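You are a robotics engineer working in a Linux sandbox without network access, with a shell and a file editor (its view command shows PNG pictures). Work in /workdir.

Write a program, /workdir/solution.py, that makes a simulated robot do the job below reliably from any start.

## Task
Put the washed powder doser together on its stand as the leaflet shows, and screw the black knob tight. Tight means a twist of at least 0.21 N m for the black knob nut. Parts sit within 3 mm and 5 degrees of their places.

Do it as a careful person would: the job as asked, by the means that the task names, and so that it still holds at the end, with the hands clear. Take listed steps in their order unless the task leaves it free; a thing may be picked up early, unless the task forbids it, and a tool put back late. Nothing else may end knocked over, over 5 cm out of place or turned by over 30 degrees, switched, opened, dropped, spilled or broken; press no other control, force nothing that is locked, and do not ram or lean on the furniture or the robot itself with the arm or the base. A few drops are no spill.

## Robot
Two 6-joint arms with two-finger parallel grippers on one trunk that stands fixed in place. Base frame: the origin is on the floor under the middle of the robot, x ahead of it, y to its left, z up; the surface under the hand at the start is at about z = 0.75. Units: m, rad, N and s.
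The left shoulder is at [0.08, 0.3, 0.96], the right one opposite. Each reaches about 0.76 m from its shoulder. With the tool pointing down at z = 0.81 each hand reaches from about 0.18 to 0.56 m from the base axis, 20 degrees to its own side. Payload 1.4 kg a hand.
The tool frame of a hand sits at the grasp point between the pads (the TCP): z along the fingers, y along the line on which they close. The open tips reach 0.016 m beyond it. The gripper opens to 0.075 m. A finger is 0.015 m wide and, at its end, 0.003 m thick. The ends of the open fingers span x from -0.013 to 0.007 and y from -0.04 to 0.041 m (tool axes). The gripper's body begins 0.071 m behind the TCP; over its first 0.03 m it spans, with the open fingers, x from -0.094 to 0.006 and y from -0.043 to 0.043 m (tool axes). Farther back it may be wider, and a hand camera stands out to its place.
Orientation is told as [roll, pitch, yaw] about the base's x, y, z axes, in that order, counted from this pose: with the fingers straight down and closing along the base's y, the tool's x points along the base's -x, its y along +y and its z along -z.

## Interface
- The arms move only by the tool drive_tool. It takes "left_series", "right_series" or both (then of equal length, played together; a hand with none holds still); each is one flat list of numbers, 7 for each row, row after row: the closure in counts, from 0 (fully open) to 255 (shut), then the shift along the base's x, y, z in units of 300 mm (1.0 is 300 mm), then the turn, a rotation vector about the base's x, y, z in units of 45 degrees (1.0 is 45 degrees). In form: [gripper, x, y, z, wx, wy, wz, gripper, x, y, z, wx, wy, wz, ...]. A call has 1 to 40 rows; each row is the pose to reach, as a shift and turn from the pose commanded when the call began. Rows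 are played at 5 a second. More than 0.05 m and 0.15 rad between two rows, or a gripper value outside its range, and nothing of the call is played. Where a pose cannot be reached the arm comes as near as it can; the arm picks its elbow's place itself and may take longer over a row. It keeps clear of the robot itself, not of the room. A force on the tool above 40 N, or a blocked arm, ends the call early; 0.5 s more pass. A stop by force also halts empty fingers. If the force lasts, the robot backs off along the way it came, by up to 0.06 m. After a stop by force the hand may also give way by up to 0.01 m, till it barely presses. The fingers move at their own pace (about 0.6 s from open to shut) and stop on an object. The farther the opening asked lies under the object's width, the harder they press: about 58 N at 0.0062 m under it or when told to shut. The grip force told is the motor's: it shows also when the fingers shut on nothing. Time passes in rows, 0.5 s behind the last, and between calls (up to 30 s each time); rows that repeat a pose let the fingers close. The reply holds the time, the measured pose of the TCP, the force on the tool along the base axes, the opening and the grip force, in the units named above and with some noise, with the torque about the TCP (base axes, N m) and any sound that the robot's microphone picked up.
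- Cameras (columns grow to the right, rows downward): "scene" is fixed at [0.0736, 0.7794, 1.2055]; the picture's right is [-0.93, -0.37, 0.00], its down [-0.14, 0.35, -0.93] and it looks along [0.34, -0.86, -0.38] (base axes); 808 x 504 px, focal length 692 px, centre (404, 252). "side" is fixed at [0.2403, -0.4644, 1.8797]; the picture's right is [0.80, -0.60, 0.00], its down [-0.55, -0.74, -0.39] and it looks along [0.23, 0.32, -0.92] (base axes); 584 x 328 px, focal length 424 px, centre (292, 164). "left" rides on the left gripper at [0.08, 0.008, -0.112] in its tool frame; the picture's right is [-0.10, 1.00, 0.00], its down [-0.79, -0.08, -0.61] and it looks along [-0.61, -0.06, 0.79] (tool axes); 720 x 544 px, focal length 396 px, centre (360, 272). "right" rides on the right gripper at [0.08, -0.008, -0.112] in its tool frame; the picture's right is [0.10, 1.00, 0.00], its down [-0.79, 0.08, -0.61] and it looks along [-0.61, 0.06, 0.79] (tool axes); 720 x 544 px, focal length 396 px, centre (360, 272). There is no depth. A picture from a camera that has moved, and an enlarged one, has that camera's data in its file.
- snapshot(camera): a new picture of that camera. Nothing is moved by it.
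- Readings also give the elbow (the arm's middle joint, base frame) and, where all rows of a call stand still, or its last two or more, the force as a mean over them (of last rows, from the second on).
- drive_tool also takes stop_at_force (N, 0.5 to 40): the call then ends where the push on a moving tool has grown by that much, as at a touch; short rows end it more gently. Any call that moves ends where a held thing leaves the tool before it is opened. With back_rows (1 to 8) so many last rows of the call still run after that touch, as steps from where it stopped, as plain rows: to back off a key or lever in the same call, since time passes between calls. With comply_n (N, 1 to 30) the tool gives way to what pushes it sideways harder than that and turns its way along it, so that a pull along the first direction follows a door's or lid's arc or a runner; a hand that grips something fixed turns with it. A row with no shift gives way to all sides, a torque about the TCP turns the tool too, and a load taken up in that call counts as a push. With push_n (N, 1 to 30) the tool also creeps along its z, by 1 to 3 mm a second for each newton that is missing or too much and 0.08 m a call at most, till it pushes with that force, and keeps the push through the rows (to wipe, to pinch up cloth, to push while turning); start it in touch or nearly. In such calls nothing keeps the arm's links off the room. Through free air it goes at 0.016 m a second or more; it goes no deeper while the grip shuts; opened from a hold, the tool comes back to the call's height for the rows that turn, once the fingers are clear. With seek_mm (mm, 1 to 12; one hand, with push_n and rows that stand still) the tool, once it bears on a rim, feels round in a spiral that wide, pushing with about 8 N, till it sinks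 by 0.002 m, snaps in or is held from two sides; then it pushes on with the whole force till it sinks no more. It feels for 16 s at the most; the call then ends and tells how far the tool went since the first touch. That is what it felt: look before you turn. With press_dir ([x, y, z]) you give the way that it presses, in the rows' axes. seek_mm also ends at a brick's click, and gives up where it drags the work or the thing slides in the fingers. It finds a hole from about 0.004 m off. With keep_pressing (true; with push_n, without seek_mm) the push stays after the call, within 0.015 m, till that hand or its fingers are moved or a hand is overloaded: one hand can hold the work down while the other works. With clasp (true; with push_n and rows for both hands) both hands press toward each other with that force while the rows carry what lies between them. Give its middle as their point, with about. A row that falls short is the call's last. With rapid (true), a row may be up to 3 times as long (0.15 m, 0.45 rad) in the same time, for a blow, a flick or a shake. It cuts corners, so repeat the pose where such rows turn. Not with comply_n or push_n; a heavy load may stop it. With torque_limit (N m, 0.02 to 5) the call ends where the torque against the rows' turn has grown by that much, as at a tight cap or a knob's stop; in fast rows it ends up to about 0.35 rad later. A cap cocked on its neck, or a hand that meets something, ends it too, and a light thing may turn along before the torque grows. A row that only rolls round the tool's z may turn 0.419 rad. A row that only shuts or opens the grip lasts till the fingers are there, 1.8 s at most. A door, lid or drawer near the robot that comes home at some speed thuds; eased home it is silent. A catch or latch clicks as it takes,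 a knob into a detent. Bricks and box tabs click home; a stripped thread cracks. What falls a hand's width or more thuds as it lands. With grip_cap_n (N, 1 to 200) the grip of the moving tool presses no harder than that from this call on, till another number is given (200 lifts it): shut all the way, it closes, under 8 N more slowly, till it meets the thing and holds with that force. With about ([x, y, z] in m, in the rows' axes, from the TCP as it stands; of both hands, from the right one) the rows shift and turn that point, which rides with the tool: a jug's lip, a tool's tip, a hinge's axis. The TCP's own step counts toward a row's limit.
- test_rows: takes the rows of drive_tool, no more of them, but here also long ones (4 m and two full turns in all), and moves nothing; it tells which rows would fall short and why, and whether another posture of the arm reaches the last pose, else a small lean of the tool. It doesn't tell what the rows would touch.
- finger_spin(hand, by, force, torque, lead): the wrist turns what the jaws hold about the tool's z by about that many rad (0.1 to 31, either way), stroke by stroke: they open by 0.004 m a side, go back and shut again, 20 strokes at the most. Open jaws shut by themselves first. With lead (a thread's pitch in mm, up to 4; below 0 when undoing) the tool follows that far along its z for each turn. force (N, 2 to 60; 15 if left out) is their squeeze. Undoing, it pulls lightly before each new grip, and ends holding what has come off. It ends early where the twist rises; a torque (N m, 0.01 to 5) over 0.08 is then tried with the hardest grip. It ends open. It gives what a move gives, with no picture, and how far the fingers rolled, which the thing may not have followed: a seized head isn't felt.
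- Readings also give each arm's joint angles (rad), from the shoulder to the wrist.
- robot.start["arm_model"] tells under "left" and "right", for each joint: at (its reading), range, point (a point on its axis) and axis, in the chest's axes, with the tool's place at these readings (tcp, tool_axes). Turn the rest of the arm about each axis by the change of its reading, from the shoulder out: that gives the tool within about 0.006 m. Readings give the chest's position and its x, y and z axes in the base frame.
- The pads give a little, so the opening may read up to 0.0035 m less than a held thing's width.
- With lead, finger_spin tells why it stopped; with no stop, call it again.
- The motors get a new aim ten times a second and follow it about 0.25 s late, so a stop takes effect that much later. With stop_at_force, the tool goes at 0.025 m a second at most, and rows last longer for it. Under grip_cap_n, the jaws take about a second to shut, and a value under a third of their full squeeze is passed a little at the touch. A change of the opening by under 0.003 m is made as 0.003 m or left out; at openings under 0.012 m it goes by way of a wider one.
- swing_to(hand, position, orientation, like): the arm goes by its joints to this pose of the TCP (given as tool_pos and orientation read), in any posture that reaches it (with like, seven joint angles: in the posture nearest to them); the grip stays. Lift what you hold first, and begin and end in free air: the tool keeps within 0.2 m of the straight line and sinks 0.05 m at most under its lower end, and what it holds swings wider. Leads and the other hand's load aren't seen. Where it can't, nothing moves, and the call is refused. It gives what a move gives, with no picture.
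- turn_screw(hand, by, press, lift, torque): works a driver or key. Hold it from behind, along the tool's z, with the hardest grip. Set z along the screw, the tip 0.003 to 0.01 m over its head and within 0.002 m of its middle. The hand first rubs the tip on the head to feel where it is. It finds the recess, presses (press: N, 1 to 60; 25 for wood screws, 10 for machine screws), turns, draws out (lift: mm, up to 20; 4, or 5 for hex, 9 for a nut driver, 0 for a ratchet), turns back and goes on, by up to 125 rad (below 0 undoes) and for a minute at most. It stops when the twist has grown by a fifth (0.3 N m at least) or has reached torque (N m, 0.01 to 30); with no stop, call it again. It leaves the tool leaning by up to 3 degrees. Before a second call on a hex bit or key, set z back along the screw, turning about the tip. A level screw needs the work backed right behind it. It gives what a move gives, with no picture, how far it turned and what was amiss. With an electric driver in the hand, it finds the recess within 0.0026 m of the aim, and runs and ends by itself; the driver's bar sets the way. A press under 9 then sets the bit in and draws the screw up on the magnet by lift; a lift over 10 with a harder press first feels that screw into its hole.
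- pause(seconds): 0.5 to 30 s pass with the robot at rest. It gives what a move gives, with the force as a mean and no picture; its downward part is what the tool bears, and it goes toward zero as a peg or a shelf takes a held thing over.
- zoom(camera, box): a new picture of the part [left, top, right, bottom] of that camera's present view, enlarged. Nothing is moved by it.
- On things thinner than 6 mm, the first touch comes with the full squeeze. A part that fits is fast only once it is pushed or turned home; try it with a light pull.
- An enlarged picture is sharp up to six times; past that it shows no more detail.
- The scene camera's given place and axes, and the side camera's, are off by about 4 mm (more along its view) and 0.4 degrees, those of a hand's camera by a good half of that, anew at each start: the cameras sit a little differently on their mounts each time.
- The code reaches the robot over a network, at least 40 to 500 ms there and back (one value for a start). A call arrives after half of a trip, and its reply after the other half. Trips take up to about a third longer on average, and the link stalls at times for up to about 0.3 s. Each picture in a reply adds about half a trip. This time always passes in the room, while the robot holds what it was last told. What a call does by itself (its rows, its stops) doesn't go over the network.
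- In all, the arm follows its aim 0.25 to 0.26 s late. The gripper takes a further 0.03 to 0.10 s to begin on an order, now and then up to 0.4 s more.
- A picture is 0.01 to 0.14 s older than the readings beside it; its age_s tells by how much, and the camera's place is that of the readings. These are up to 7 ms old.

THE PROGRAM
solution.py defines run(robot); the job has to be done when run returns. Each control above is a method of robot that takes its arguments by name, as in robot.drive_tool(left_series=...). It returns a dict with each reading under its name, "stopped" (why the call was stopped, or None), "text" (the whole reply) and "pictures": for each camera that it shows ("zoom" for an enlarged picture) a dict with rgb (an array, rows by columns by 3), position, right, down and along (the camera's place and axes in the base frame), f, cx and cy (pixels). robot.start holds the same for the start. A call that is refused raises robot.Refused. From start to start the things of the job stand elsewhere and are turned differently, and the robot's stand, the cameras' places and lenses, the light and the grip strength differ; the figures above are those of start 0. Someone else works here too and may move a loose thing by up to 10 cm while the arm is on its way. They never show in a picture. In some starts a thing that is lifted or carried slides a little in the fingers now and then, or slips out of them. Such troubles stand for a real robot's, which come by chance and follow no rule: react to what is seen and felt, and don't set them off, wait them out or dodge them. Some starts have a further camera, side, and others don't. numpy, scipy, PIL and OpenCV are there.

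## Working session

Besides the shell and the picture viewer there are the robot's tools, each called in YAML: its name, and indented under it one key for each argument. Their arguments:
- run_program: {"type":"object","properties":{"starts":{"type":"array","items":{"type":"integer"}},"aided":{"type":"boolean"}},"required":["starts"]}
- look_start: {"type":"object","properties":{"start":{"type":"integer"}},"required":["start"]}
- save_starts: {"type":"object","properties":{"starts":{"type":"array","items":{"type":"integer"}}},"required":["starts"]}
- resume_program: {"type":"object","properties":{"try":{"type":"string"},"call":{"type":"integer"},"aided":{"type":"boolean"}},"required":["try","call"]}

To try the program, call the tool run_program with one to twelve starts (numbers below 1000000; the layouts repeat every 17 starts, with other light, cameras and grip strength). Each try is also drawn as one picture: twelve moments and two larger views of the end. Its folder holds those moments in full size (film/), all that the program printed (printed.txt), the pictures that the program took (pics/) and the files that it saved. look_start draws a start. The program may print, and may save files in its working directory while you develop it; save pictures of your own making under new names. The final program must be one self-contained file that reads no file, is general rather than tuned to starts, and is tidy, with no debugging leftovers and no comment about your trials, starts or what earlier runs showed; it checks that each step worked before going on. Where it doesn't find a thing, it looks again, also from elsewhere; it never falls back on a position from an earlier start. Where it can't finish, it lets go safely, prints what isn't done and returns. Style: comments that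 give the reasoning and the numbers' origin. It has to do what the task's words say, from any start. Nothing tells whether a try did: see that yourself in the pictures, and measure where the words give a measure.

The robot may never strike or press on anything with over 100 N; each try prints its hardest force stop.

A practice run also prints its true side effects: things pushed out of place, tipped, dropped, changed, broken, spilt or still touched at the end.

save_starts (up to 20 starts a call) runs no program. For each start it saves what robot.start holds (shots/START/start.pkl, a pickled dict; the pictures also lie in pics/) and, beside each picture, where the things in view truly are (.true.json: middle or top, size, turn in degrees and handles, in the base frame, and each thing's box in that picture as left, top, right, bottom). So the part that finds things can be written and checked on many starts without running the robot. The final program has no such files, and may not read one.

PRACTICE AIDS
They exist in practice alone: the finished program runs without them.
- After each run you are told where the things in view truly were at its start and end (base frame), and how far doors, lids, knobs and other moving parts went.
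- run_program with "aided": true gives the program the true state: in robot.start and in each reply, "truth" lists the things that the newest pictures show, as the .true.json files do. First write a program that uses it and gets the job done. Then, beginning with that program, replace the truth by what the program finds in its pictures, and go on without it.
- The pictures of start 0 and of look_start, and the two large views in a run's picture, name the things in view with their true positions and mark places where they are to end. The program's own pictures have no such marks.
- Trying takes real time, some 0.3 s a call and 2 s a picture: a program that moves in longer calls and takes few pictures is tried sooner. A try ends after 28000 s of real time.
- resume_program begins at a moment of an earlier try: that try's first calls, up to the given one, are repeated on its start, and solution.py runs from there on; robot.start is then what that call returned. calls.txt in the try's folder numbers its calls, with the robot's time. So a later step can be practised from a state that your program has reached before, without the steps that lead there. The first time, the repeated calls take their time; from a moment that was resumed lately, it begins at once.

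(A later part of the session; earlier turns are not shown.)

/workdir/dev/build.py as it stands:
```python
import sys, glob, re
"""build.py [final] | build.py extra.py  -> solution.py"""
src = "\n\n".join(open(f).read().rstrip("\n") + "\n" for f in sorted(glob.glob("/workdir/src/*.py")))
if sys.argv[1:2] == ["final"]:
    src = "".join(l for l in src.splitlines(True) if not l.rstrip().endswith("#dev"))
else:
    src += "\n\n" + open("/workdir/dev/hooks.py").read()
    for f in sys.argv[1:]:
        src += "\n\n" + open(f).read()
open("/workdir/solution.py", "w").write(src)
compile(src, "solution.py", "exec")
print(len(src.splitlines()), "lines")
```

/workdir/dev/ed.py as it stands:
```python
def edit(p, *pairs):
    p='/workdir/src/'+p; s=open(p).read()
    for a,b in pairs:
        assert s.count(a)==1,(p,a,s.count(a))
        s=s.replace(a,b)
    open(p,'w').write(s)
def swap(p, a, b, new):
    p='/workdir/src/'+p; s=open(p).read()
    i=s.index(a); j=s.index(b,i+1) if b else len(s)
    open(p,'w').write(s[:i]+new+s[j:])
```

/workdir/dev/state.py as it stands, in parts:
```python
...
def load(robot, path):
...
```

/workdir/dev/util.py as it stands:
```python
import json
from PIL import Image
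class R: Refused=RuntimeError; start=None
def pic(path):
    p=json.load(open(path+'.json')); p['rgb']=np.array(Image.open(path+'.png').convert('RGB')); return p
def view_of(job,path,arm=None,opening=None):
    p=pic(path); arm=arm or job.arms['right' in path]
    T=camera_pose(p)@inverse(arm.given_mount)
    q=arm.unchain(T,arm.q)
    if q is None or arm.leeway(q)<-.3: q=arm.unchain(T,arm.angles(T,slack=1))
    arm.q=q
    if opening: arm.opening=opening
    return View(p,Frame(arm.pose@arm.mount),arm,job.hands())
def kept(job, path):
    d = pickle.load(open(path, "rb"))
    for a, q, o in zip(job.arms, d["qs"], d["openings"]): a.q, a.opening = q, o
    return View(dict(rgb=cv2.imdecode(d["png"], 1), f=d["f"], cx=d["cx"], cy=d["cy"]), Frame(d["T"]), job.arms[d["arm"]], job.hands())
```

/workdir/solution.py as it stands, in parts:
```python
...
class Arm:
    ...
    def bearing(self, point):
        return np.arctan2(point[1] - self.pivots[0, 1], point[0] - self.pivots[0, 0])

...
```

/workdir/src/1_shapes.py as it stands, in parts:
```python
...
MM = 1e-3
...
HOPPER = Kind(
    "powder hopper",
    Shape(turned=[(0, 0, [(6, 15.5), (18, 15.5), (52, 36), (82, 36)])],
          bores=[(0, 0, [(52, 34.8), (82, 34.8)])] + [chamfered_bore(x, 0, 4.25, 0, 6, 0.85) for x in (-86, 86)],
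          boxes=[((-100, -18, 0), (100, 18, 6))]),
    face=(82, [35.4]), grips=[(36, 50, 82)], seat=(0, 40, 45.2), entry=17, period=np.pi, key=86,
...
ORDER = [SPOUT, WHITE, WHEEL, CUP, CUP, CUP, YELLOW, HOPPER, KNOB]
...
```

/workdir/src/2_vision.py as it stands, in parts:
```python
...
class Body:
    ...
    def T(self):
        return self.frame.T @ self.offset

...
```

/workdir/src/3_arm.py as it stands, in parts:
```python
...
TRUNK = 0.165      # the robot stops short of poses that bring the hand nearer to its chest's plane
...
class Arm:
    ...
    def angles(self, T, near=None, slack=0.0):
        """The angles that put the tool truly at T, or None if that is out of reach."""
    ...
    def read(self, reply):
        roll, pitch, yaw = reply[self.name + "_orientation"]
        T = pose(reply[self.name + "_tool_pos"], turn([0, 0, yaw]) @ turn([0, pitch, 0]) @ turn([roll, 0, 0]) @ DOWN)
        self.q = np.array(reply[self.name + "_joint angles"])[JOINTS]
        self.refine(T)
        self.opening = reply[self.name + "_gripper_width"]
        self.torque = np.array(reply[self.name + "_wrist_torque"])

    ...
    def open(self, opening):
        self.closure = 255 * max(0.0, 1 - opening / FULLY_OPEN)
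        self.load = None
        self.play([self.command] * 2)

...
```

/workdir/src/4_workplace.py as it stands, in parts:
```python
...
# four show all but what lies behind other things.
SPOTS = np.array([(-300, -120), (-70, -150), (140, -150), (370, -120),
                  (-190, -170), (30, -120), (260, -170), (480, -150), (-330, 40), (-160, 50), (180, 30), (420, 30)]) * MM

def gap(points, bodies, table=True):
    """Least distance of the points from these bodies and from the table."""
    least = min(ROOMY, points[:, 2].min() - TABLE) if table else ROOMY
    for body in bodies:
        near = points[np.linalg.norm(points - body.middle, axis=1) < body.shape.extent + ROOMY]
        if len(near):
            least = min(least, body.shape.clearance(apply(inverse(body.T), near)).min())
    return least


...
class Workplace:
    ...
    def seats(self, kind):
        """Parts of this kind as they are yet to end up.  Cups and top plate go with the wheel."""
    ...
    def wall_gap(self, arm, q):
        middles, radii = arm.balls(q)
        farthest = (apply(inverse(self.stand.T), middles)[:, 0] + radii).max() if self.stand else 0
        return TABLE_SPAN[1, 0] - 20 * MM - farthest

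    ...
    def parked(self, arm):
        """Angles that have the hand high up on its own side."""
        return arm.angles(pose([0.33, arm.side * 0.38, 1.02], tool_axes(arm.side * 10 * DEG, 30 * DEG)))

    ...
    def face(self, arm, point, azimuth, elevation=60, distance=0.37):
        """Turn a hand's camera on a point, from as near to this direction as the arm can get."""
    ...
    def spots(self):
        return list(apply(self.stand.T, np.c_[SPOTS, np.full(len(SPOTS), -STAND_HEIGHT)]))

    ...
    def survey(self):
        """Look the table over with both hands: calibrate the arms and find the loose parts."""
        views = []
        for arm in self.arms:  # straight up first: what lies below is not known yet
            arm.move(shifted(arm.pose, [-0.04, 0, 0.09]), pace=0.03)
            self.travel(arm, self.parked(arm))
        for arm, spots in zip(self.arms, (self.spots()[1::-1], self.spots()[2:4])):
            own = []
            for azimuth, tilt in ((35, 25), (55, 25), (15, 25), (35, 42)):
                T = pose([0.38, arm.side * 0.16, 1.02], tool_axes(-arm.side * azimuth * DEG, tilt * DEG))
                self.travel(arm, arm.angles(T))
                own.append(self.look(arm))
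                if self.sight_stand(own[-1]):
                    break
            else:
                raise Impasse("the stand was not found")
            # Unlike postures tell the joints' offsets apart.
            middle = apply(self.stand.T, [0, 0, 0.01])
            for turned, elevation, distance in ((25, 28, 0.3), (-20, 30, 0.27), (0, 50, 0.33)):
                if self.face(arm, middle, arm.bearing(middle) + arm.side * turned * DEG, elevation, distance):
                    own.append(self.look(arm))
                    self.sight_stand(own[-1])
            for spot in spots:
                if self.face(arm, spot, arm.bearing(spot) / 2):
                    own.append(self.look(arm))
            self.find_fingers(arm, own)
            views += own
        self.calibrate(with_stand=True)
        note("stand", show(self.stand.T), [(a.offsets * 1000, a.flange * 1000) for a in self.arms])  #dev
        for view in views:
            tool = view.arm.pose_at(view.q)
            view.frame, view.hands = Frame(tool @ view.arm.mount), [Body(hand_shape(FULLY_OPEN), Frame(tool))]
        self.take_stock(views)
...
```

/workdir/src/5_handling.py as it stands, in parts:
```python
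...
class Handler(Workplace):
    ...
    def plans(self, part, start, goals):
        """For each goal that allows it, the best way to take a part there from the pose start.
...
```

View /tmp/a.jpg

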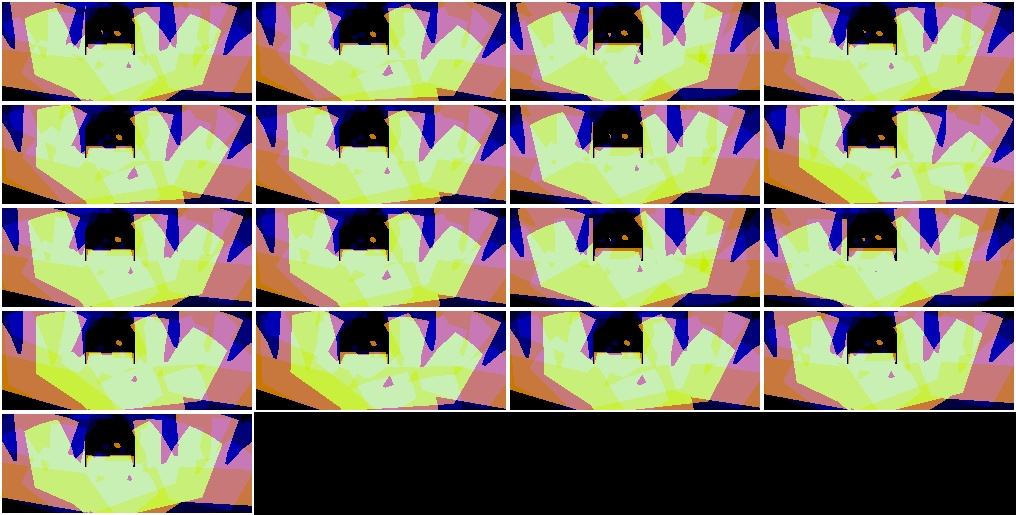

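```bash
cd /workdir && python3 - <<'EOF'
exec(open('dev/ed.py').read())
swap('4_workplace.py',"SPOTS = np.array(","\n\ndef gap(",'''SPOTS = np.array([(-290, -150), (-70, -170), (140, -180), (370, -160), (-350, -210), (-190, -130), (30, -110),
                  (250, -130), (470, -200), (-360, 20), (-160, 30), (180, 10), (440, 0)]) * MM
''')
EOF
cd dev && python3 t22.py | grep -c -- "--\|NOROUTE"; cat > t23.py <<'EOF'
exec(open('off.py').read()); exec(open('state.py').read()); exec(open('util.py').read())
def note(*a): pass
for n in range(17):
    f=sorted(glob.glob(f'/workdir/runs/*_start{n}/state_0.pkl'))[-1]
    job=load(R(),f)
    for a in job.arms: a.q=job.parked(a); a.opening=.075; a.trunk=TRUNK
    out=[]
    for kind in ORDER:
        seat=job.seats(kind)[0]
        opts=[(p,b) for b in job.loose if b.kind is kind for p in job.plans(b,b.T,[seat.T])]
        if opts:
            p,b=min(opts,key=lambda o:o[0].cost); q=p.arm.angles(b.T@p.hold)
            out.append('%s%.1f'%(p.arm.name[0],p.cost)+(' wall %d'%(job.wall_gap(p.arm,q)*1000) if kind is HOPPER else ''))
        else: b=[b for b in job.loose if b.kind is kind][0]; out.append('NONE')
        job.loose.remove(b); job.fitted.append(seat)
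    print(n,out,'parked wall',int(job.wall_gap(job.arms[1],job.parked(job.arms[1]))*1000),flush=True)
EOF
python3 t23.py
```

```text
3
0 ['r3.6', 'l0.9', 'l0.9', 'r0.6', 'r1.1', 'r0.2', 'r0.4', 'r1.2 wall 91', 'r2.0'] parked wall 176
1 ['r4.0', 'l0.7', 'l0.7', 'l1.1', 'l1.0', 'r0.6', 'r1.2', 'r1.7 wall 98', 'r6.5'] parked wall 123
2 ['r3.6', 'r0.7', 'r0.8', 'r0.2', 'r1.0', 'r0.7', 'r0.3', 'r1.2 wall 109', 'r1.6'] parked wall 251
3 ['r3.7', 'l1.4', 'r1.0', 'r0.7', 'r1.2', 'r0.2', 'r0.4', 'r1.3 wall 106', 'r2.1'] parked wall 186
4 ['r4.2', 'l0.5', 'l0.7', 'l1.0', 'l0.7', 'r0.4', 'r0.9', 'r1.8 wall 144', 'r4.1'] parked wall 110
5 ['r3.7', 'l0.8', 'l0.8', 'l1.6', 'l1.2', 'r0.2', 'r0.7', 'r1.6 wall 118', 'r2.8'] parked wall 142
6 ['r3.7', 'r1.0', 'r0.9', 'r0.9', 'r2.0', 'r0.5', 'r0.3', 'r1.4 wall 110', 'r1.8'] parked wall 225
7 ['l3.6', 'l0.5', 'l1.9', 'l1.0', 'l0.7', 'l0.2', 'r1.2', 'r1.8 wall 110', 'r5.9'] parked wall 115
8 ['r3.6', 'r1.1', 'r0.9', 'r0.8', 'r1.4', 'r0.2', 'r0.3', 'r1.1 wall 96', 'r2.1'] parked wall 194
9 ['l3.6', 'l0.5', 'l0.8', 'l1.0', 'l0.7', 'r0.2', 'r0.6', 'r1.5 wall 149', 'r2.4'] parked wall 129
10 ['r3.7', 'r0.5', 'r0.6', 'r1.1', 'r1.9', 'r1.4', 'r0.3', 'r0.8 wall 67', 'r1.7'] parked wall 262
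11 ['r3.7', 'r0.7', 'r0.6', 'r0.5', 'r0.9', 'r0.7', 'r0.3', 'r0.9 wall 97', 'r1.7'] parked wall 264
Still running in the background as job /tmp/bash_jobs.1000/099e204b7ebf (pid 3415).
```

View /tmp/a.jpg

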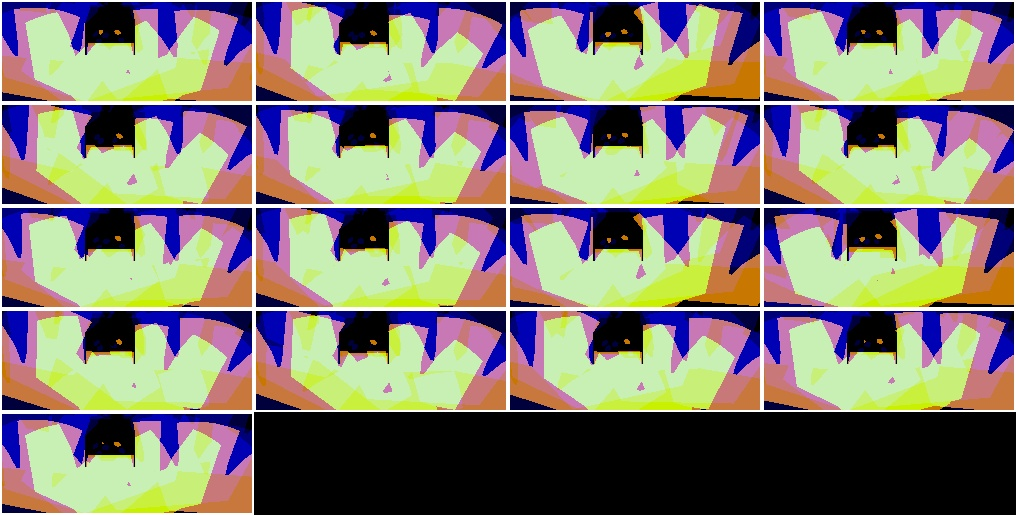

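```bash
sleep 200; tail -5 /tmp/bash_jobs.1000/099e204b7ebf/stdout; cd /workdir && python3 dev/build.py dev/state.py dev/r2.py && wc -l solution.py
```

```text
10 ['r3.7', 'r0.5', 'r0.6', 'r1.1', 'r1.9', 'r1.4', 'r0.3', 'r0.8 wall 67', 'r1.7'] parked wall 262
11 ['r3.7', 'r0.7', 'r0.6', 'r0.5', 'r0.9', 'r0.7', 'r0.3', 'r0.9 wall 97', 'r1.7'] parked wall 264
12 ['l3.9', 'l0.3', 'l0.5', 'l0.9', 'l0.5', 'r0.3', 'r0.7', 'r1.6 wall 96', 'r2.7'] parked wall 97
13 ['l3.9', 'l0.3', 'l1.0', 'l1.0', 'l0.5', 'l0.4', 'r1.0', 'r1.8 wall 129', 'r4.5'] parked wall 98
14 ['r3.8', 'l0.5', 'l0.6', 'l1.0', 'l0.7', 'r0.2', 'r0.7', 'r1.9 wall 120', 'r2.6'] parked wall 121
2206 lines
2206 solution.py
```

run_program:
  starts: [8,14,24,27,28,30,35,40]
  aided: true

```text
start 8: the program ran to its end; ended at 10 s after 4 calls; force stops 0; side effects: none; picture: runs/023_start8/film.png
truly, at the start (base frame, m): outlet spout middle [0.384, 0.065, 0.772], turned -80.0 degrees; white wear plate middle [0.584, 0.12, 0.765], turned -56.0 degrees; blue cup wheel middle [0.454, 0.215, 0.762], turned -80.0 degrees; measuring cup middle [0.395, -0.19, 0.768], turned -64.0 degrees; measuring cup middle [0.485, -0.226, 0.768], turned -84.0 degrees; measuring cup middle [0.375, -0.349, 0.768], turned -118.0 degrees; yellow top plate middle [0.564, -0.338, 0.764], turned -109.0 degrees; powder hopper middle [0.48, -0.5, 0.791], turned 4.0 degrees; black knob nut middle [0.41, -0.081, 0.761], turned 77.0 degrees; leaflet middle [0.722, -0.422, 0.899], turned -91.0 degrees; berry powder tub middle [0.73, 0.248, 0.806], turned -94.0 degrees; orange powder tub middle [0.729, 0.123, 0.806], turned -106.0 degrees
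truly, at the end (base frame, m): outlet spout middle [0.384, 0.065, 0.772], turned -80.0 degrees; white wear plate middle [0.584, 0.12, 0.765], turned -56.0 degrees; blue cup wheel middle [0.454, 0.215, 0.762], turned -80.0 degrees; measuring cup middle [0.395, -0.19, 0.768], turned -64.0 degrees; measuring cup middle [0.485, -0.226, 0.768], turned -84.0 degrees; measuring cup middle [0.375, -0.349, 0.768], turned -118.0 degrees; yellow top plate middle [0.564, -0.338, 0.764], turned -109.0 degrees; powder hopper middle [0.48, -0.5, 0.791], turned 4.0 degrees; black knob nut middle [0.41, -0.081, 0.761], turned 77.0 degrees; leaflet middle [0.722, -0.422, 0.899], turned -91.0 degrees
[1::-1], self.spots()[2:4])):
                                      ~~~~~~~~~~^^
  File "solution.py", line 1244, in spots
    return list(apply(self.stand.T, np.c_[SPOTS, np.full(len(SPOTS), -STAND_HEIGHT)]))
                      ^^^^^^^^^^^^
AttributeError: 'NoneType' object has no attribute 'T'

start 14: the program ran to its end; ended at 12 s after 4 calls; force stops 0; side effects: none; picture: runs/023_start14/film.png
truly, at the start (base frame, m): outlet spout middle [0.359, 0.153, 0.772], turned -63.0 degrees; white wear plate middle [0.549, 0.249, 0.765], turned -44.0 degrees; blue cup wheel middle [0.442, 0.32, 0.762], turned -73.0 degrees; measuring cup middle [0.412, -0.041, 0.768], turned -90.0 degrees; measuring cup middle [0.491, -0.182, 0.768], turned -101.0 degrees; measuring cup middle [0.455, -0.293, 0.768], turned -96.0 degrees; yellow top plate middle [0.622, -0.187, 0.764], turned -102.0 degrees; powder hopper middle [0.6, -0.375, 0.791], turned -5.0 degrees; black knob nut middle [0.406, 0.091, 0.761], turned 125.0 degrees; berry powder tub middle [0.666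, 0.404, 0.806], turned -82.0 degrees; orange powder tub middle [0.69, 0.282, 0.806], turned -94.0 degrees; leaflet middle [0.793, -0.254, 0.899], turned -79.0 degrees
truly, at the end (base frame, m): outlet spout middle [0.359, 0.153, 0.772], turned -63.0 degrees; white wear plate middle [0.549, 0.249, 0.765], turned -44.0 degrees; blue cup wheel middle [0.442, 0.32, 0.762], turned -73.0 degrees; measuring cup middle [0.412, -0.041, 0.768], turned -90.0 degrees; measuring cup middle [0.491, -0.182, 0.768], turned -101.0 degrees; measuring cup middle [0.455, -0.293, 0.768], turned -96.0 degrees; yellow top plate middle [0.622, -0.187, 0.764], turned -102.0 degrees; powder hopper middle [0.6, -0.375, 0.791], turned -5.0 degrees; black knob nut middle [0.406, 0.091, 0.761], turned 125.0 degrees; berry powder tub middle [0.666, 0.404, 0.806], turned -82.0 degrees; orange powder tub middle [0.69, 0.282, 0.806], turned -94.0 degrees
[1::-1], self.spots()[2:4])):
                                      ~~~~~~~~~~^^
  File "solution.py", line 1244, in spots
    return list(apply(self.stand.T, np.c_[SPOTS, np.full(len(SPOTS), -STAND_HEIGHT)]))
                      ^^^^^^^^^^^^
AttributeError: 'NoneType' object has no attribute 'T'

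start 24: the program ran to its end; ended at 10 s after 4 calls; force stops 0; side effects: none; picture: runs/023_start24/film.png
truly, at the start (base frame, m): outlet spout middle [0.435, 0.211, 0.772], turned -58.0 degrees; white wear plate middle [0.559, 0.276, 0.765], turned -45.0 degrees; blue cup wheel middle [0.393, 0.34, 0.762], turned -63.0 degrees; measuring cup middle [0.43, -0.04, 0.768], turned -82.0 degrees; measuring cup middle [0.451, -0.112, 0.768], turned -80.0 degrees; measuring cup middle [0.508, -0.131, 0.768], turned -80.0 degrees; yellow top plate middle [0.623, -0.148, 0.764], turned -80.0 degrees; powder hopper middle [0.62, -0.365, 0.791], turned 23.0 degrees; black knob nut middle [0.41, 0.132, 0.761], turned 126.0 degrees; berry powder tub middle [0.669, 0.43, 0.806], turned -79.0 degrees; orange powder tub middle [0.699, 0.308, 0.806], turned -91.0 degrees; leaflet middle [0.826, -0.223, 0.899], turned -74.0 degrees
truly, at the end (base frame, m): outlet spout middle [0.435, 0.211, 0.772], turned -58.0 degrees; white wear plate middle [0.559, 0.276, 0.765], turned -45.0 degrees; blue cup wheel middle [0.393, 0.34, 0.762], turned -63.0 degrees; measuring cup middle [0.43, -0.04, 0.768], turned -82.0 degrees; measuring cup middle [0.451, -0.112, 0.768], turned -80.0 degrees; measuring cup middle [0.508, -0.131, 0.768], turned -80.0 degrees; yellow top plate middle [0.623, -0.148, 0.764], turned -80.0 degrees; powder hopper middle [0.62, -0.365, 0.791], turned 23.0 degrees; black knob nut middle [0.41, 0.132, 0.761], turned 126.0 degrees; berry powder tub middle [0.669, 0.43, 0.806], turned -79.0 degrees; orange powder tub middle [0.699, 0.308, 0.806], turned -91.0 degrees
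[1::-1], self.spots()[2:4])):
                                      ~~~~~~~~~~^^
  File "solution.py", line 1244, in spots
    return list(apply(self.stand.T, np.c_[SPOTS, np.full(len(SPOTS), -STAND_HEIGHT)]))
                      ^^^^^^^^^^^^
AttributeError: 'NoneType' object has no attribute 'T'

start 27: the program ran to its end; ended at 11 s after 4 calls; force stops 0; side effects: none; picture: runs/023_start27/film.png
truly, at the start (base frame, m): outlet spout middle [0.449, 0.012, 0.772], turned -67.0 degrees; white wear plate middle [0.589, 0.009, 0.765], turned -68.0 degrees; blue cup wheel middle [0.475, 0.14, 0.762], turned -89.0 degrees; measuring cup middle [0.453, -0.204, 0.768], turned -78.0 degrees; measuring cup middle [0.358, -0.37, 0.768], turned -108.0 degrees; measuring cup middle [0.303, -0.456, 0.768], turned -87.0 degrees; yellow top plate middle [0.497, -0.413, 0.764], turned -120.0 degrees; powder hopper middle [0.441, -0.597, 0.791], turned -4.0 degrees; black knob nut middle [0.389, -0.062, 0.761], turned 117.0 degrees; leaflet middle [0.641, -0.532, 0.899], turned -101.0 degrees; berry powder tub middle [0.757, 0.119, 0.806], turned -103.0 degrees
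truly, at the end (base frame, m): outlet spout middle [0.449, 0.012, 0.772], turned -67.0 degrees; white wear plate middle [0.589, 0.009, 0.765], turned -68.0 degrees; blue cup wheel middle [0.475, 0.14, 0.762], turned -89.0 degrees; measuring cup middle [0.453, -0.204, 0.768], turned -78.0 degrees; measuring cup middle [0.358, -0.37, 0.768], turned -108.0 degrees; measuring cup middle [0.303, -0.456, 0.768], turned -87.0 degrees; yellow top plate middle [0.497, -0.413, 0.764], turned -120.0 degrees; powder hopper middle [0.441, -0.597, 0.791], turned -4.0 degrees; black knob nut middle [0.389, -0.062, 0.761], turned 117.0 degrees; leaflet middle [0.641, -0.532, 0.899], turned -101.0 degrees
[1::-1], self.spots()[2:4])):
                                      ~~~~~~~~~~^^
  File "solution.py", line 1244, in spots
    return list(apply(self.stand.T, np.c_[SPOTS, np.full(len(SPOTS), -STAND_HEIGHT)]))
                      ^^^^^^^^^^^^
AttributeError: 'NoneType' object has no attribute 'T'

start 28: the program ran to its end; ended at 10 s after 4 calls; force stops 0; side effects: none; picture: runs/023_start28/film.png
truly, at the start (base frame, m): outlet spout middle [0.497, 0.004, 0.772], turned -111.0 degrees; white wear plate middle [0.626, -0.019, 0.765], turned -70.0 degrees; blue cup wheel middle [0.529, 0.114, 0.762], turned -87.0 degrees; measuring cup middle [0.341, -0.315, 0.768], turned -76.0 degrees; measuring cup middle [0.393, -0.361, 0.768], turned -132.0 degrees; measuring cup middle [0.384, -0.419, 0.768], turned -74.0 degrees; yellow top plate middle [0.502, -0.444, 0.764], turned -121.0 degrees; powder hopper middle [0.436, -0.592, 0.791], turned -9.0 degrees; black knob nut middle [0.396, -0.119, 0.761], turned 60.0 degrees; leaflet middle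 [0.627, -0.572, 0.899], turned -103.0 degrees
truly, at the end (base frame, m): outlet spout middle [0.497, 0.004, 0.772], turned -111.0 degrees; white wear plate middle [0.626, -0.019, 0.765], turned -70.0 degrees; blue cup wheel middle [0.529, 0.114, 0.762], turned -87.0 degrees; measuring cup middle [0.341, -0.315, 0.768], turned -76.0 degrees; measuring cup middle [0.393, -0.361, 0.768], turned -132.0 degrees; measuring cup middle [0.384, -0.419, 0.768], turned -74.0 degrees; yellow top plate middle [0.502, -0.444, 0.764], turned -121.0 degrees; powder hopper middle [0.436, -0.592, 0.791], turned -9.0 degrees; black knob nut middle [0.396, -0.119, 0.761], turned 60.0 degrees; leaflet middle [0.627, -0.572, 0.899], turned -103.0 degrees
[1::-1], self.spots()[2:4])):
                                      ~~~~~~~~~~^^
  File "solution.py", line 1244, in spots
    return list(apply(self.stand.T, np.c_[SPOTS, np.full(len(SPOTS), -STAND_HEIGHT)]))
                      ^^^^^^^^^^^^
AttributeError: 'NoneType' object has no attribute 'T'

start 30: the program ran to its end; ended at 11 s after 4 calls; force stops 0; side effects: none; picture: runs/023_start30/film.png
truly, at the start (base frame, m): outlet spout middle [0.399, 0.224, 0.772], turned -89.0 degrees; white wear plate middle [0.544, 0.301, 0.765], turned -47.0 degrees; blue cup wheel middle [0.414, 0.349, 0.762], turned -56.0 degrees; measuring cup middle [0.422, -0.071, 0.768], turned -50.0 degrees; measuring cup middle [0.465, -0.183, 0.768], turned -79.0 degrees; measuring cup middle [0.509, -0.139, 0.768], turned -94.0 degrees; yellow top plate middle [0.637, -0.158, 0.764], turned -96.0 degrees; powder hopper middle [0.581, -0.338, 0.791], turned 20.0 degrees; black knob nut middle [0.469, 0.153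, 0.761], turned 102.0 degrees; orange powder tub middle [0.69, 0.317, 0.806], turned -92.0 degrees; berry powder tub middle [0.661, 0.439, 0.806], turned -80.0 degrees; leaflet middle [0.816, -0.227, 0.899], turned -78.0 degrees
truly, at the end (base frame, m): outlet spout middle [0.399, 0.224, 0.772], turned -89.0 degrees; white wear plate middle [0.544, 0.301, 0.765], turned -47.0 degrees; blue cup wheel middle [0.414, 0.349, 0.762], turned -56.0 degrees; measuring cup middle [0.422, -0.071, 0.768], turned -50.0 degrees; measuring cup middle [0.465, -0.183, 0.768], turned -79.0 degrees; measuring cup middle [0.509, -0.139, 0.768], turned -94.0 degrees; yellow top plate middle [0.637, -0.158, 0.764], turned -96.0 degrees; powder hopper middle [0.581, -0.338, 0.791], turned 20.0 degrees; black knob nut middle [0.469, 0.153, 0.761], turned 102.0 degrees; berry powder tub middle [0.661, 0.439, 0.806], turned -80.0 degrees; orange powder tub middle [0.69, 0.317, 0.806], turned -92.0 degrees
[1::-1], self.spots()[2:4])):
                                      ~~~~~~~~~~^^
  File "solution.py", line 1244, in spots
    return list(apply(self.stand.T, np.c_[SPOTS, np.full(len(SPOTS), -STAND_HEIGHT)]))
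                      ^^^^^^^^^^^^
AttributeError: 'NoneType' object has no attribute 'T'

start 35: the program ran to its end; ended at 10 s after 4 calls; force stops 0; side effects: none; picture: runs/023_start35/film.png
truly, at the start (base frame, m): outlet spout middle [0.398, 0.182, 0.772], turned -79.0 degrees; white wear plate middle [0.569, 0.26, 0.765], turned -42.0 degrees; blue cup wheel middle [0.463, 0.328, 0.762], turned -70.0 degrees; measuring cup middle [0.497, -0.049, 0.768], turned -50.0 degrees; measuring cup middle [0.464, -0.157, 0.768], turned -103.0 degrees; measuring cup middle [0.532, -0.273, 0.768], turned -97.0 degrees; yellow top plate middle [0.666, -0.176, 0.764], turned -97.0 degrees; powder hopper middle [0.668, -0.37, 0.791], turned 27.0 degrees; black knob nut middle [0.505, 0.065, 0.761], turned 130.0 degrees; berry powder tub middle [0.68, 0.42, 0.806], turned -80.0 degrees; orange powder tub middle [0.709, 0.299, 0.806], turned -92.0 degrees; leaflet middle [0.834, -0.232, 0.899], turned -77.0 degrees
truly, at the end (base frame, m): outlet spout middle [0.398, 0.182, 0.772], turned -79.0 degrees; white wear plate middle [0.569, 0.26, 0.765], turned -42.0 degrees; blue cup wheel middle [0.463, 0.328, 0.762], turned -70.0 degrees; measuring cup middle [0.497, -0.049, 0.768], turned -50.0 degrees; measuring cup middle [0.464, -0.157, 0.768], turned -103.0 degrees; measuring cup middle [0.532, -0.273, 0.768], turned -97.0 degrees; yellow top plate middle [0.666, -0.176, 0.764], turned -97.0 degrees; powder hopper middle [0.668, -0.37, 0.791], turned 27.0 degrees; black knob nut middle [0.505, 0.065, 0.761], turned 130.0 degrees; berry powder tub middle [0.68, 0.42, 0.806], turned -80.0 degrees; orange powder tub middle [0.709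, 0.299, 0.806], turned -92.0 degrees
[1::-1], self.spots()[2:4])):
                                      ~~~~~~~~~~^^
  File "solution.py", line 1244, in spots
    return list(apply(self.stand.T, np.c_[SPOTS, np.full(len(SPOTS), -STAND_HEIGHT)]))
                      ^^^^^^^^^^^^
AttributeError: 'NoneType' object has no attribute 'T'

start 40: the program ran to its end; ended at 10 s after 4 calls; force stops 0; side effects: none; picture: runs/023_start40/film.png
truly, at the start (base frame, m): outlet spout middle [0.384, -0.002, 0.772], turned -96.0 degrees; white wear plate middle [0.608, 0.071, 0.765], turned -61.0 degrees; blue cup wheel middle [0.517, 0.182, 0.762], turned -76.0 degrees; measuring cup middle [0.475, -0.163, 0.768], turned -115.0 degrees; measuring cup middle [0.37, -0.254, 0.768], turned -59.0 degrees; measuring cup middle [0.349, -0.394, 0.768], turned -132.0 degrees; yellow top plate middle [0.536, -0.373, 0.764], turned -114.0 degrees; powder hopper middle [0.478, -0.521, 0.791], turned -18.0 degrees; black knob nut middle [0.45, -0.037, 0.761], turned 69.0 degrees; leaflet middle [0.688, -0.449, 0.899], turned -95.0 degrees; berry powder tub middle [0.766, 0.184, 0.806], turned -99.0 degrees; orange powder tub middle [0.752, 0.06, 0.806], turned -111.0 degrees
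truly, at the end (base frame, m): outlet spout middle [0.384, -0.002, 0.772], turned -96.0 degrees; white wear plate middle [0.608, 0.071, 0.765], turned -61.0 degrees; blue cup wheel middle [0.517, 0.182, 0.762], turned -76.0 degrees; measuring cup middle [0.475, -0.163, 0.768], turned -115.0 degrees; measuring cup middle [0.37, -0.254, 0.768], turned -59.0 degrees; measuring cup middle [0.349, -0.394, 0.768], turned -132.0 degrees; yellow top plate middle [0.536, -0.373, 0.764], turned -114.0 degrees; powder hopper middle [0.478, -0.521, 0.791], turned -18.0 degrees; black knob nut middle [0.45, -0.037, 0.761], turned 69.0 degrees; leaflet middle [0.688, -0.449, 0.899], turned -95.0 degrees
[1::-1], self.spots()[2:4])):
                                      ~~~~~~~~~~^^
  File "solution.py", line 1244, in spots
    return list(apply(self.stand.T, np.c_[SPOTS, np.full(len(SPOTS), -STAND_HEIGHT)]))
                      ^^^^^^^^^^^^
AttributeError: 'NoneType' object has no attribute 'T'
```

```bash
cd /workdir && python3 - <<'EOF'
exec(open('dev/ed.py').read())
edit('4_workplace.py',
("""        for arm, spots in zip(self.arms, (self.spots()[1::-1], self.spots()[2:4])):
""","""        for arm in self.arms:
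"""),
("""            for spot in spots:
                if self.face(arm, spot, arm.bearing(spot) / 2):
                    own""","""            for spot in self.spots()[1::-1] if arm.side > 0 else self.spots()[2:4]:
                if self.face(arm, spot, arm.bearing(spot) / 2):
                    own"""))
EOF
python3 dev/build.py dev/state.py dev/r2.py; python3 -m pyflakes solution.py 2>/dev/null | head
```

```text
2206 lines
```

run_program:
  starts: [8,14,24,27,28,30,35,40]
  aided: true

```text
start 8: the program ran to its end; ended at 858 s after 437 calls; force stops 0; side effects: none; picture: runs/024_start8/film.png
truly, at the start (base frame, m): outlet spout middle [0.384, 0.065, 0.772], turned -80.0 degrees; white wear plate middle [0.584, 0.12, 0.765], turned -56.0 degrees; blue cup wheel middle [0.454, 0.215, 0.762], turned -80.0 degrees; measuring cup middle [0.395, -0.19, 0.768], turned -64.0 degrees; measuring cup middle [0.485, -0.226, 0.768], turned -84.0 degrees; measuring cup middle [0.375, -0.349, 0.768], turned -118.0 degrees; yellow top plate middle [0.564, -0.338, 0.764], turned -109.0 degrees; powder hopper middle [0.48, -0.5, 0.791], turned 4.0 degrees; black knob nut middle [0.41, -0.081, 0.761], turned 77.0 degrees; leaflet middle [0.722, -0.422, 0.899], turned -91.0 degrees; berry powder tub middle [0.73, 0.248, 0.806], turned -94.0 degrees; orange powder tub middle [0.729, 0.123, 0.806], turned -106.0 degrees
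truly, at the end (base frame, m): outlet spout middle [0.532, -0.1, 0.821], turned -114.0 degrees; white wear plate middle [0.572, -0.1, 0.85], turned -91.0 degrees; blue cup wheel middle [0.573, -0.1, 0.855], turned -91.0 degrees; measuring cup middle [0.593, -0.135, 0.861], turned -74.0 degrees; measuring cup middle [0.593, -0.066, 0.861], turned -45.0 degrees; measuring cup middle [0.532, -0.1, 0.861], turned -86.0 degrees; yellow top plate middle [0.572, -0.1, 0.881], turned -90.0 degrees; powder hopper middle [0.612, -0.1, 0.921], turned 89.0 degrees; black knob nut middle [0.611, -0.187, 0.897], turned 74.0 degrees; leaflet middle [0.722, -0.422, 0.899], turned -91.0 degrees
DONE

start 14: the program ran to its end; ended at 1132 s after 471 calls; force stops 0; side effects: none; picture: runs/024_start14/film.png
truly, at the start (base frame, m): outlet spout middle [0.359, 0.153, 0.772], turned -63.0 degrees; white wear plate middle [0.549, 0.249, 0.765], turned -44.0 degrees; blue cup wheel middle [0.442, 0.32, 0.762], turned -73.0 degrees; measuring cup middle [0.412, -0.041, 0.768], turned -90.0 degrees; measuring cup middle [0.491, -0.182, 0.768], turned -101.0 degrees; measuring cup middle [0.455, -0.293, 0.768], turned -96.0 degrees; yellow top plate middle [0.622, -0.187, 0.764], turned -102.0 degrees; powder hopper middle [0.6, -0.375, 0.791], turned -5.0 degrees; black knob nut middle [0.406, 0.091, 0.761], turned 125.0 degrees; berry powder tub middle [0.666, 0.404, 0.806], turned -82.0 degrees; orange powder tub middle [0.69, 0.282, 0.806], turned -94.0 degrees; leaflet middle [0.793, -0.254, 0.899], turned -79.0 degrees
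truly, at the end (base frame, m): outlet spout middle [0.542, 0.024, 0.821], turned -72.0 degrees; white wear plate middle [0.581, 0.031, 0.85], turned -79.0 degrees; blue cup wheel middle [0.581, 0.031, 0.855], turned -80.0 degrees; measuring cup middle [0.595, 0.068, 0.861], turned -101.0 degrees; measuring cup middle [0.607, 0.0, 0.861], turned -86.0 degrees; measuring cup middle [0.542, 0.024, 0.861], turned -66.0 degrees; yellow top plate middle [0.581, 0.031, 0.881], turned -80.0 degrees; powder hopper middle [0.621, 0.039, 0.921], turned 101.0 degrees; black knob nut middle [0.637, -0.046, 0.897], turned 111.0 degrees; berry powder tub middle [0.666, 0.404, 0.806], turned -82.0 degrees; orange powder tub middle [0.69, 0.282, 0.806], turned -94.0 degrees
DONE

start 24: the program ran to its end; ended at 1110 s after 576 calls; force stops 0; side effects: none; picture: runs/024_start24/film.png
truly, at the start (base frame, m): outlet spout middle [0.435, 0.211, 0.772], turned -58.0 degrees; white wear plate middle [0.559, 0.276, 0.765], turned -45.0 degrees; blue cup wheel middle [0.393, 0.34, 0.762], turned -63.0 degrees; measuring cup middle [0.43, -0.04, 0.768], turned -82.0 degrees; measuring cup middle [0.451, -0.112, 0.768], turned -80.0 degrees; measuring cup middle [0.508, -0.131, 0.768], turned -80.0 degrees; yellow top plate middle [0.623, -0.148, 0.764], turned -80.0 degrees; powder hopper middle [0.62, -0.365, 0.791], turned 23.0 degrees; black knob nut middle [0.41, 0.132, 0.761], turned 126.0 degrees; berry powder tub middle [0.669, 0.43, 0.806], turned -79.0 degrees; orange powder tub middle [0.699, 0.308, 0.806], turned -91.0 degrees; leaflet middle [0.826, -0.223, 0.899], turned -74.0 degrees
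truly, at the end (base frame, m): outlet spout middle [0.564, 0.043, 0.821], turned -73.0 degrees; white wear plate middle [0.602, 0.053, 0.85], turned -76.0 degrees; blue cup wheel middle [0.602, 0.053, 0.855], turned -77.0 degrees; measuring cup middle [0.614, 0.091, 0.861], turned -89.0 degrees; measuring cup middle [0.63, 0.023, 0.861], turned -94.0 degrees; measuring cup middle [0.563, 0.044, 0.861], turned -123.0 degrees; yellow top plate middle [0.603, 0.053, 0.881], turned -77.0 degrees; powder hopper middle [0.641, 0.062, 0.921], turned 104.0 degrees; black knob nut middle [0.662, -0.021, 0.897], turned 76.0 degrees; berry powder tub middle [0.669, 0.43, 0.806], turned -79.0 degrees; orange powder tub middle [0.699, 0.308, 0.806], turned -91.0 degrees
DONE

start 27: the program ran to its end; ended at 927 s after 408 calls; force stops 0; side effects: none; picture: runs/024_start27/film.png
truly, at the start (base frame, m): outlet spout middle [0.449, 0.012, 0.772], turned -67.0 degrees; white wear plate middle [0.589, 0.009, 0.765], turned -68.0 degrees; blue cup wheel middle [0.475, 0.14, 0.762], turned -89.0 degrees; measuring cup middle [0.453, -0.204, 0.768], turned -78.0 degrees; measuring cup middle [0.358, -0.37, 0.768], turned -108.0 degrees; measuring cup middle [0.303, -0.456, 0.768], turned -87.0 degrees; yellow top plate middle [0.497, -0.413, 0.764], turned -120.0 degrees; powder hopper middle [0.441, -0.597, 0.791], turned -4.0 degrees; black knob nut middle [0.389, -0.062, 0.761], turned 117.0 degrees; leaflet middle [0.641, -0.532, 0.899], turned -101.0 degrees; berry powder tub middle [0.757, 0.119, 0.806], turned -103.0 degrees
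truly, at the end (base frame, m): outlet spout middle [0.502, -0.191, 0.821], turned -98.0 degrees; white wear plate middle [0.542, -0.198, 0.85], turned -100.0 degrees; blue cup wheel middle [0.542, -0.198, 0.855], turned -100.0 degrees; measuring cup middle [0.556, -0.235, 0.861], turned -60.0 degrees; measuring cup middle [0.567, -0.167, 0.861], turned -29.0 degrees; measuring cup middle [0.502, -0.191, 0.861], turned 22.0 degrees; yellow top plate middle [0.542, -0.198, 0.881], turned -100.0 degrees; powder hopper middle [0.58, -0.204, 0.921], turned 80.0 degrees; black knob nut middle [0.565, -0.289, 0.897], turned 108.0 degrees; leaflet middle [0.641, -0.532, 0.899], turned -101.0 degrees
DONE

start 28: the program ran to its end; ended at 873 s after 419 calls; force stops 0; side effects: none; picture: runs/024_start28/film.png
truly, at the start (base frame, m): outlet spout middle [0.497, 0.004, 0.772], turned -111.0 degrees; white wear plate middle [0.626, -0.019, 0.765], turned -70.0 degrees; blue cup wheel middle [0.529, 0.114, 0.762], turned -87.0 degrees; measuring cup middle [0.341, -0.315, 0.768], turned -76.0 degrees; measuring cup middle [0.393, -0.361, 0.768], turned -132.0 degrees; measuring cup middle [0.384, -0.419, 0.768], turned -74.0 degrees; yellow top plate middle [0.502, -0.444, 0.764], turned -121.0 degrees; powder hopper middle [0.436, -0.592, 0.791], turned -9.0 degrees; black knob nut middle [0.396, -0.119, 0.761], turned 60.0 degrees; leaflet middle [0.627, -0.572, 0.899], turned -103.0 degrees
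truly, at the end (base frame, m): outlet spout middle [0.523, -0.219, 0.821], turned -144.0 degrees; white wear plate middle [0.561, -0.229, 0.85], turned -104.0 degrees; blue cup wheel middle [0.561, -0.229, 0.855], turned -105.0 degrees; measuring cup middle [0.523, -0.218, 0.861], turned -70.0 degrees; measuring cup middle [0.571, -0.267, 0.861], turned -157.0 degrees; measuring cup middle [0.59, -0.201, 0.861], turned -19.0 degrees; yellow top plate middle [0.561, -0.229, 0.881], turned -106.0 degrees; powder hopper middle [0.599, -0.238, 0.921], turned 75.0 degrees; black knob nut middle [0.578, -0.322, 0.897], turned 52.0 degrees; leaflet middle [0.627, -0.572, 0.899], turned -103.0 degrees
DONE

start 30: the program ran to its end; ended at 1110 s after 510 calls; force stops 0; side effects: none; picture: runs/024_start30/film.png
truly, at the start (base frame, m): outlet spout middle [0.399, 0.224, 0.772], turned -89.0 degrees; white wear plate middle [0.544, 0.301, 0.765], turned -47.0 degrees; blue cup wheel middle [0.414, 0.349, 0.762], turned -56.0 degrees; measuring cup middle [0.422, -0.071, 0.768], turned -50.0 degrees; measuring cup middle [0.465, -0.183, 0.768], turned -79.0 degrees; measuring cup middle [0.509, -0.139, 0.768], turned -94.0 degrees; yellow top plate middle [0.637, -0.158, 0.764], turned -96.0 degrees; powder hopper middle [0.581, -0.338, 0.791], turned 20.0 degrees; black knob nut middle [0.469, 0.153, 0.761], turned 102.0 degrees; orange powder tub middle [0.69, 0.317, 0.806], turned -92.0 degrees; berry powder tub middle [0.661, 0.439, 0.806], turned -80.0 degrees; leaflet middle [0.816, -0.227, 0.899], turned -78.0 degrees
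truly, at the end (base frame, m): outlet spout middle [0.552, 0.054, 0.821], turned -92.0 degrees; white wear plate middle [0.59, 0.063, 0.85], turned -76.0 degrees; blue cup wheel middle [0.59, 0.063, 0.855], turned -78.0 degrees; measuring cup middle [0.552, 0.054, 0.861], turned -26.0 degrees; measuring cup middle [0.603, 0.101, 0.861], turned -85.0 degrees; measuring cup middle [0.617, 0.033, 0.861], turned -78.0 degrees; yellow top plate middle [0.59, 0.062, 0.881], turned -78.0 degrees; powder hopper middle [0.63, 0.072, 0.921], turned 103.0 degrees; black knob nut middle [0.649, -0.012, 0.897], turned 92.0 degrees; berry powder tub middle [0.661, 0.439, 0.806], turned -80.0 degrees; orange powder tub middle [0.69, 0.317, 0.806], turned -92.0 degrees
DONE

start 35: the program ran to its end; ended at 862 s after 470 calls; force stops 0; side effects: none; picture: runs/024_start35/film.png
truly, at the start (base frame, m): outlet spout middle [0.398, 0.182, 0.772], turned -79.0 degrees; white wear plate middle [0.569, 0.26, 0.765], turned -42.0 degrees; blue cup wheel middle [0.463, 0.328, 0.762], turned -70.0 degrees; measuring cup middle [0.497, -0.049, 0.768], turned -50.0 degrees; measuring cup middle [0.464, -0.157, 0.768], turned -103.0 degrees; measuring cup middle [0.532, -0.273, 0.768], turned -97.0 degrees; yellow top plate middle [0.666, -0.176, 0.764], turned -97.0 degrees; powder hopper middle [0.668, -0.37, 0.791], turned 27.0 degrees; black knob nut middle [0.505, 0.065, 0.761], turned 130.0 degrees; berry powder tub middle [0.68, 0.42, 0.806], turned -80.0 degrees; orange powder tub middle [0.709, 0.299, 0.806], turned -92.0 degrees; leaflet middle [0.834, -0.232, 0.899], turned -77.0 degrees
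truly, at the end (base frame, m): outlet spout middle [0.572, 0.034, 0.821], turned -104.0 degrees; white wear plate middle [0.611, 0.044, 0.85], turned -76.0 degrees; blue cup wheel middle [0.611, 0.044, 0.855], turned -77.0 degrees; measuring cup middle [0.623, 0.082, 0.861], turned -57.0 degrees; measuring cup middle [0.638, 0.014, 0.861], turned -98.0 degrees; measuring cup middle [0.572, 0.035, 0.861], turned -64.0 degrees; yellow top plate middle [0.611, 0.044, 0.881], turned -77.0 degrees; powder hopper middle [0.649, 0.053, 0.921], turned 103.0 degrees; black knob nut middle [0.669, -0.03, 0.897], turned 113.0 degrees; berry powder tub middle [0.68, 0.42, 0.806], turned -80.0 degrees; orange powder tub middle [0.709, 0.299, 0.806], turned -92.0 degrees
DONE

start 40: the program ran to its end; ended at 241 s after 96 calls; force stops 0; side effects: pd wear is still touched; picture: runs/024_start40/film.png
truly, at the start (base frame, m): outlet spout middle [0.384, -0.002, 0.772], turned -96.0 degrees; white wear plate middle [0.608, 0.071, 0.765], turned -61.0 degrees; blue cup wheel middle [0.517, 0.182, 0.762], turned -76.0 degrees; measuring cup middle [0.475, -0.163, 0.768], turned -115.0 degrees; measuring cup middle [0.37, -0.254, 0.768], turned -59.0 degrees; measuring cup middle [0.349, -0.394, 0.768], turned -132.0 degrees; yellow top plate middle [0.536, -0.373, 0.764], turned -114.0 degrees; powder hopper middle [0.478, -0.521, 0.791], turned -18.0 degrees; black knob nut middle [0.45, -0.037, 0.761], turned 69.0 degrees; leaflet middle [0.688, -0.449, 0.899], turned -95.0 degrees; berry powder tub middle [0.766, 0.184, 0.806], turned -99.0 degrees; orange powder tub middle [0.752, 0.06, 0.806], turned -111.0 degrees
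truly, at the end (base frame, m): outlet spout middle [0.534, -0.142, 0.821], turned -122.0 degrees; white wear plate middle [0.528, 0.026, 0.825], turned -61.0 degrees; blue cup wheel middle [0.517, 0.182, 0.762], turned -76.0 degrees; measuring cup middle [0.475, -0.163, 0.768], turned -115.0 degrees; measuring cup middle [0.37, -0.254, 0.768], turned -59.0 degrees; measuring cup middle [0.349, -0.394, 0.768], turned -132.0 degrees; yellow top plate middle [0.536, -0.373, 0.764], turned -114.0 degrees; powder hopper middle [0.478, -0.521, 0.791], turned -18.0 degrees; black knob nut middle [0.45, -0.037, 0.761], turned 69.0 degrees; orange powder tub middle [0.752, 0.06, 0.806], turned -111.0 degrees; berry powder tub middle [0.766, 0.184, 0.806], turned -99.0 degrees
IMPASSE there is no place to put the white wear plate down
```

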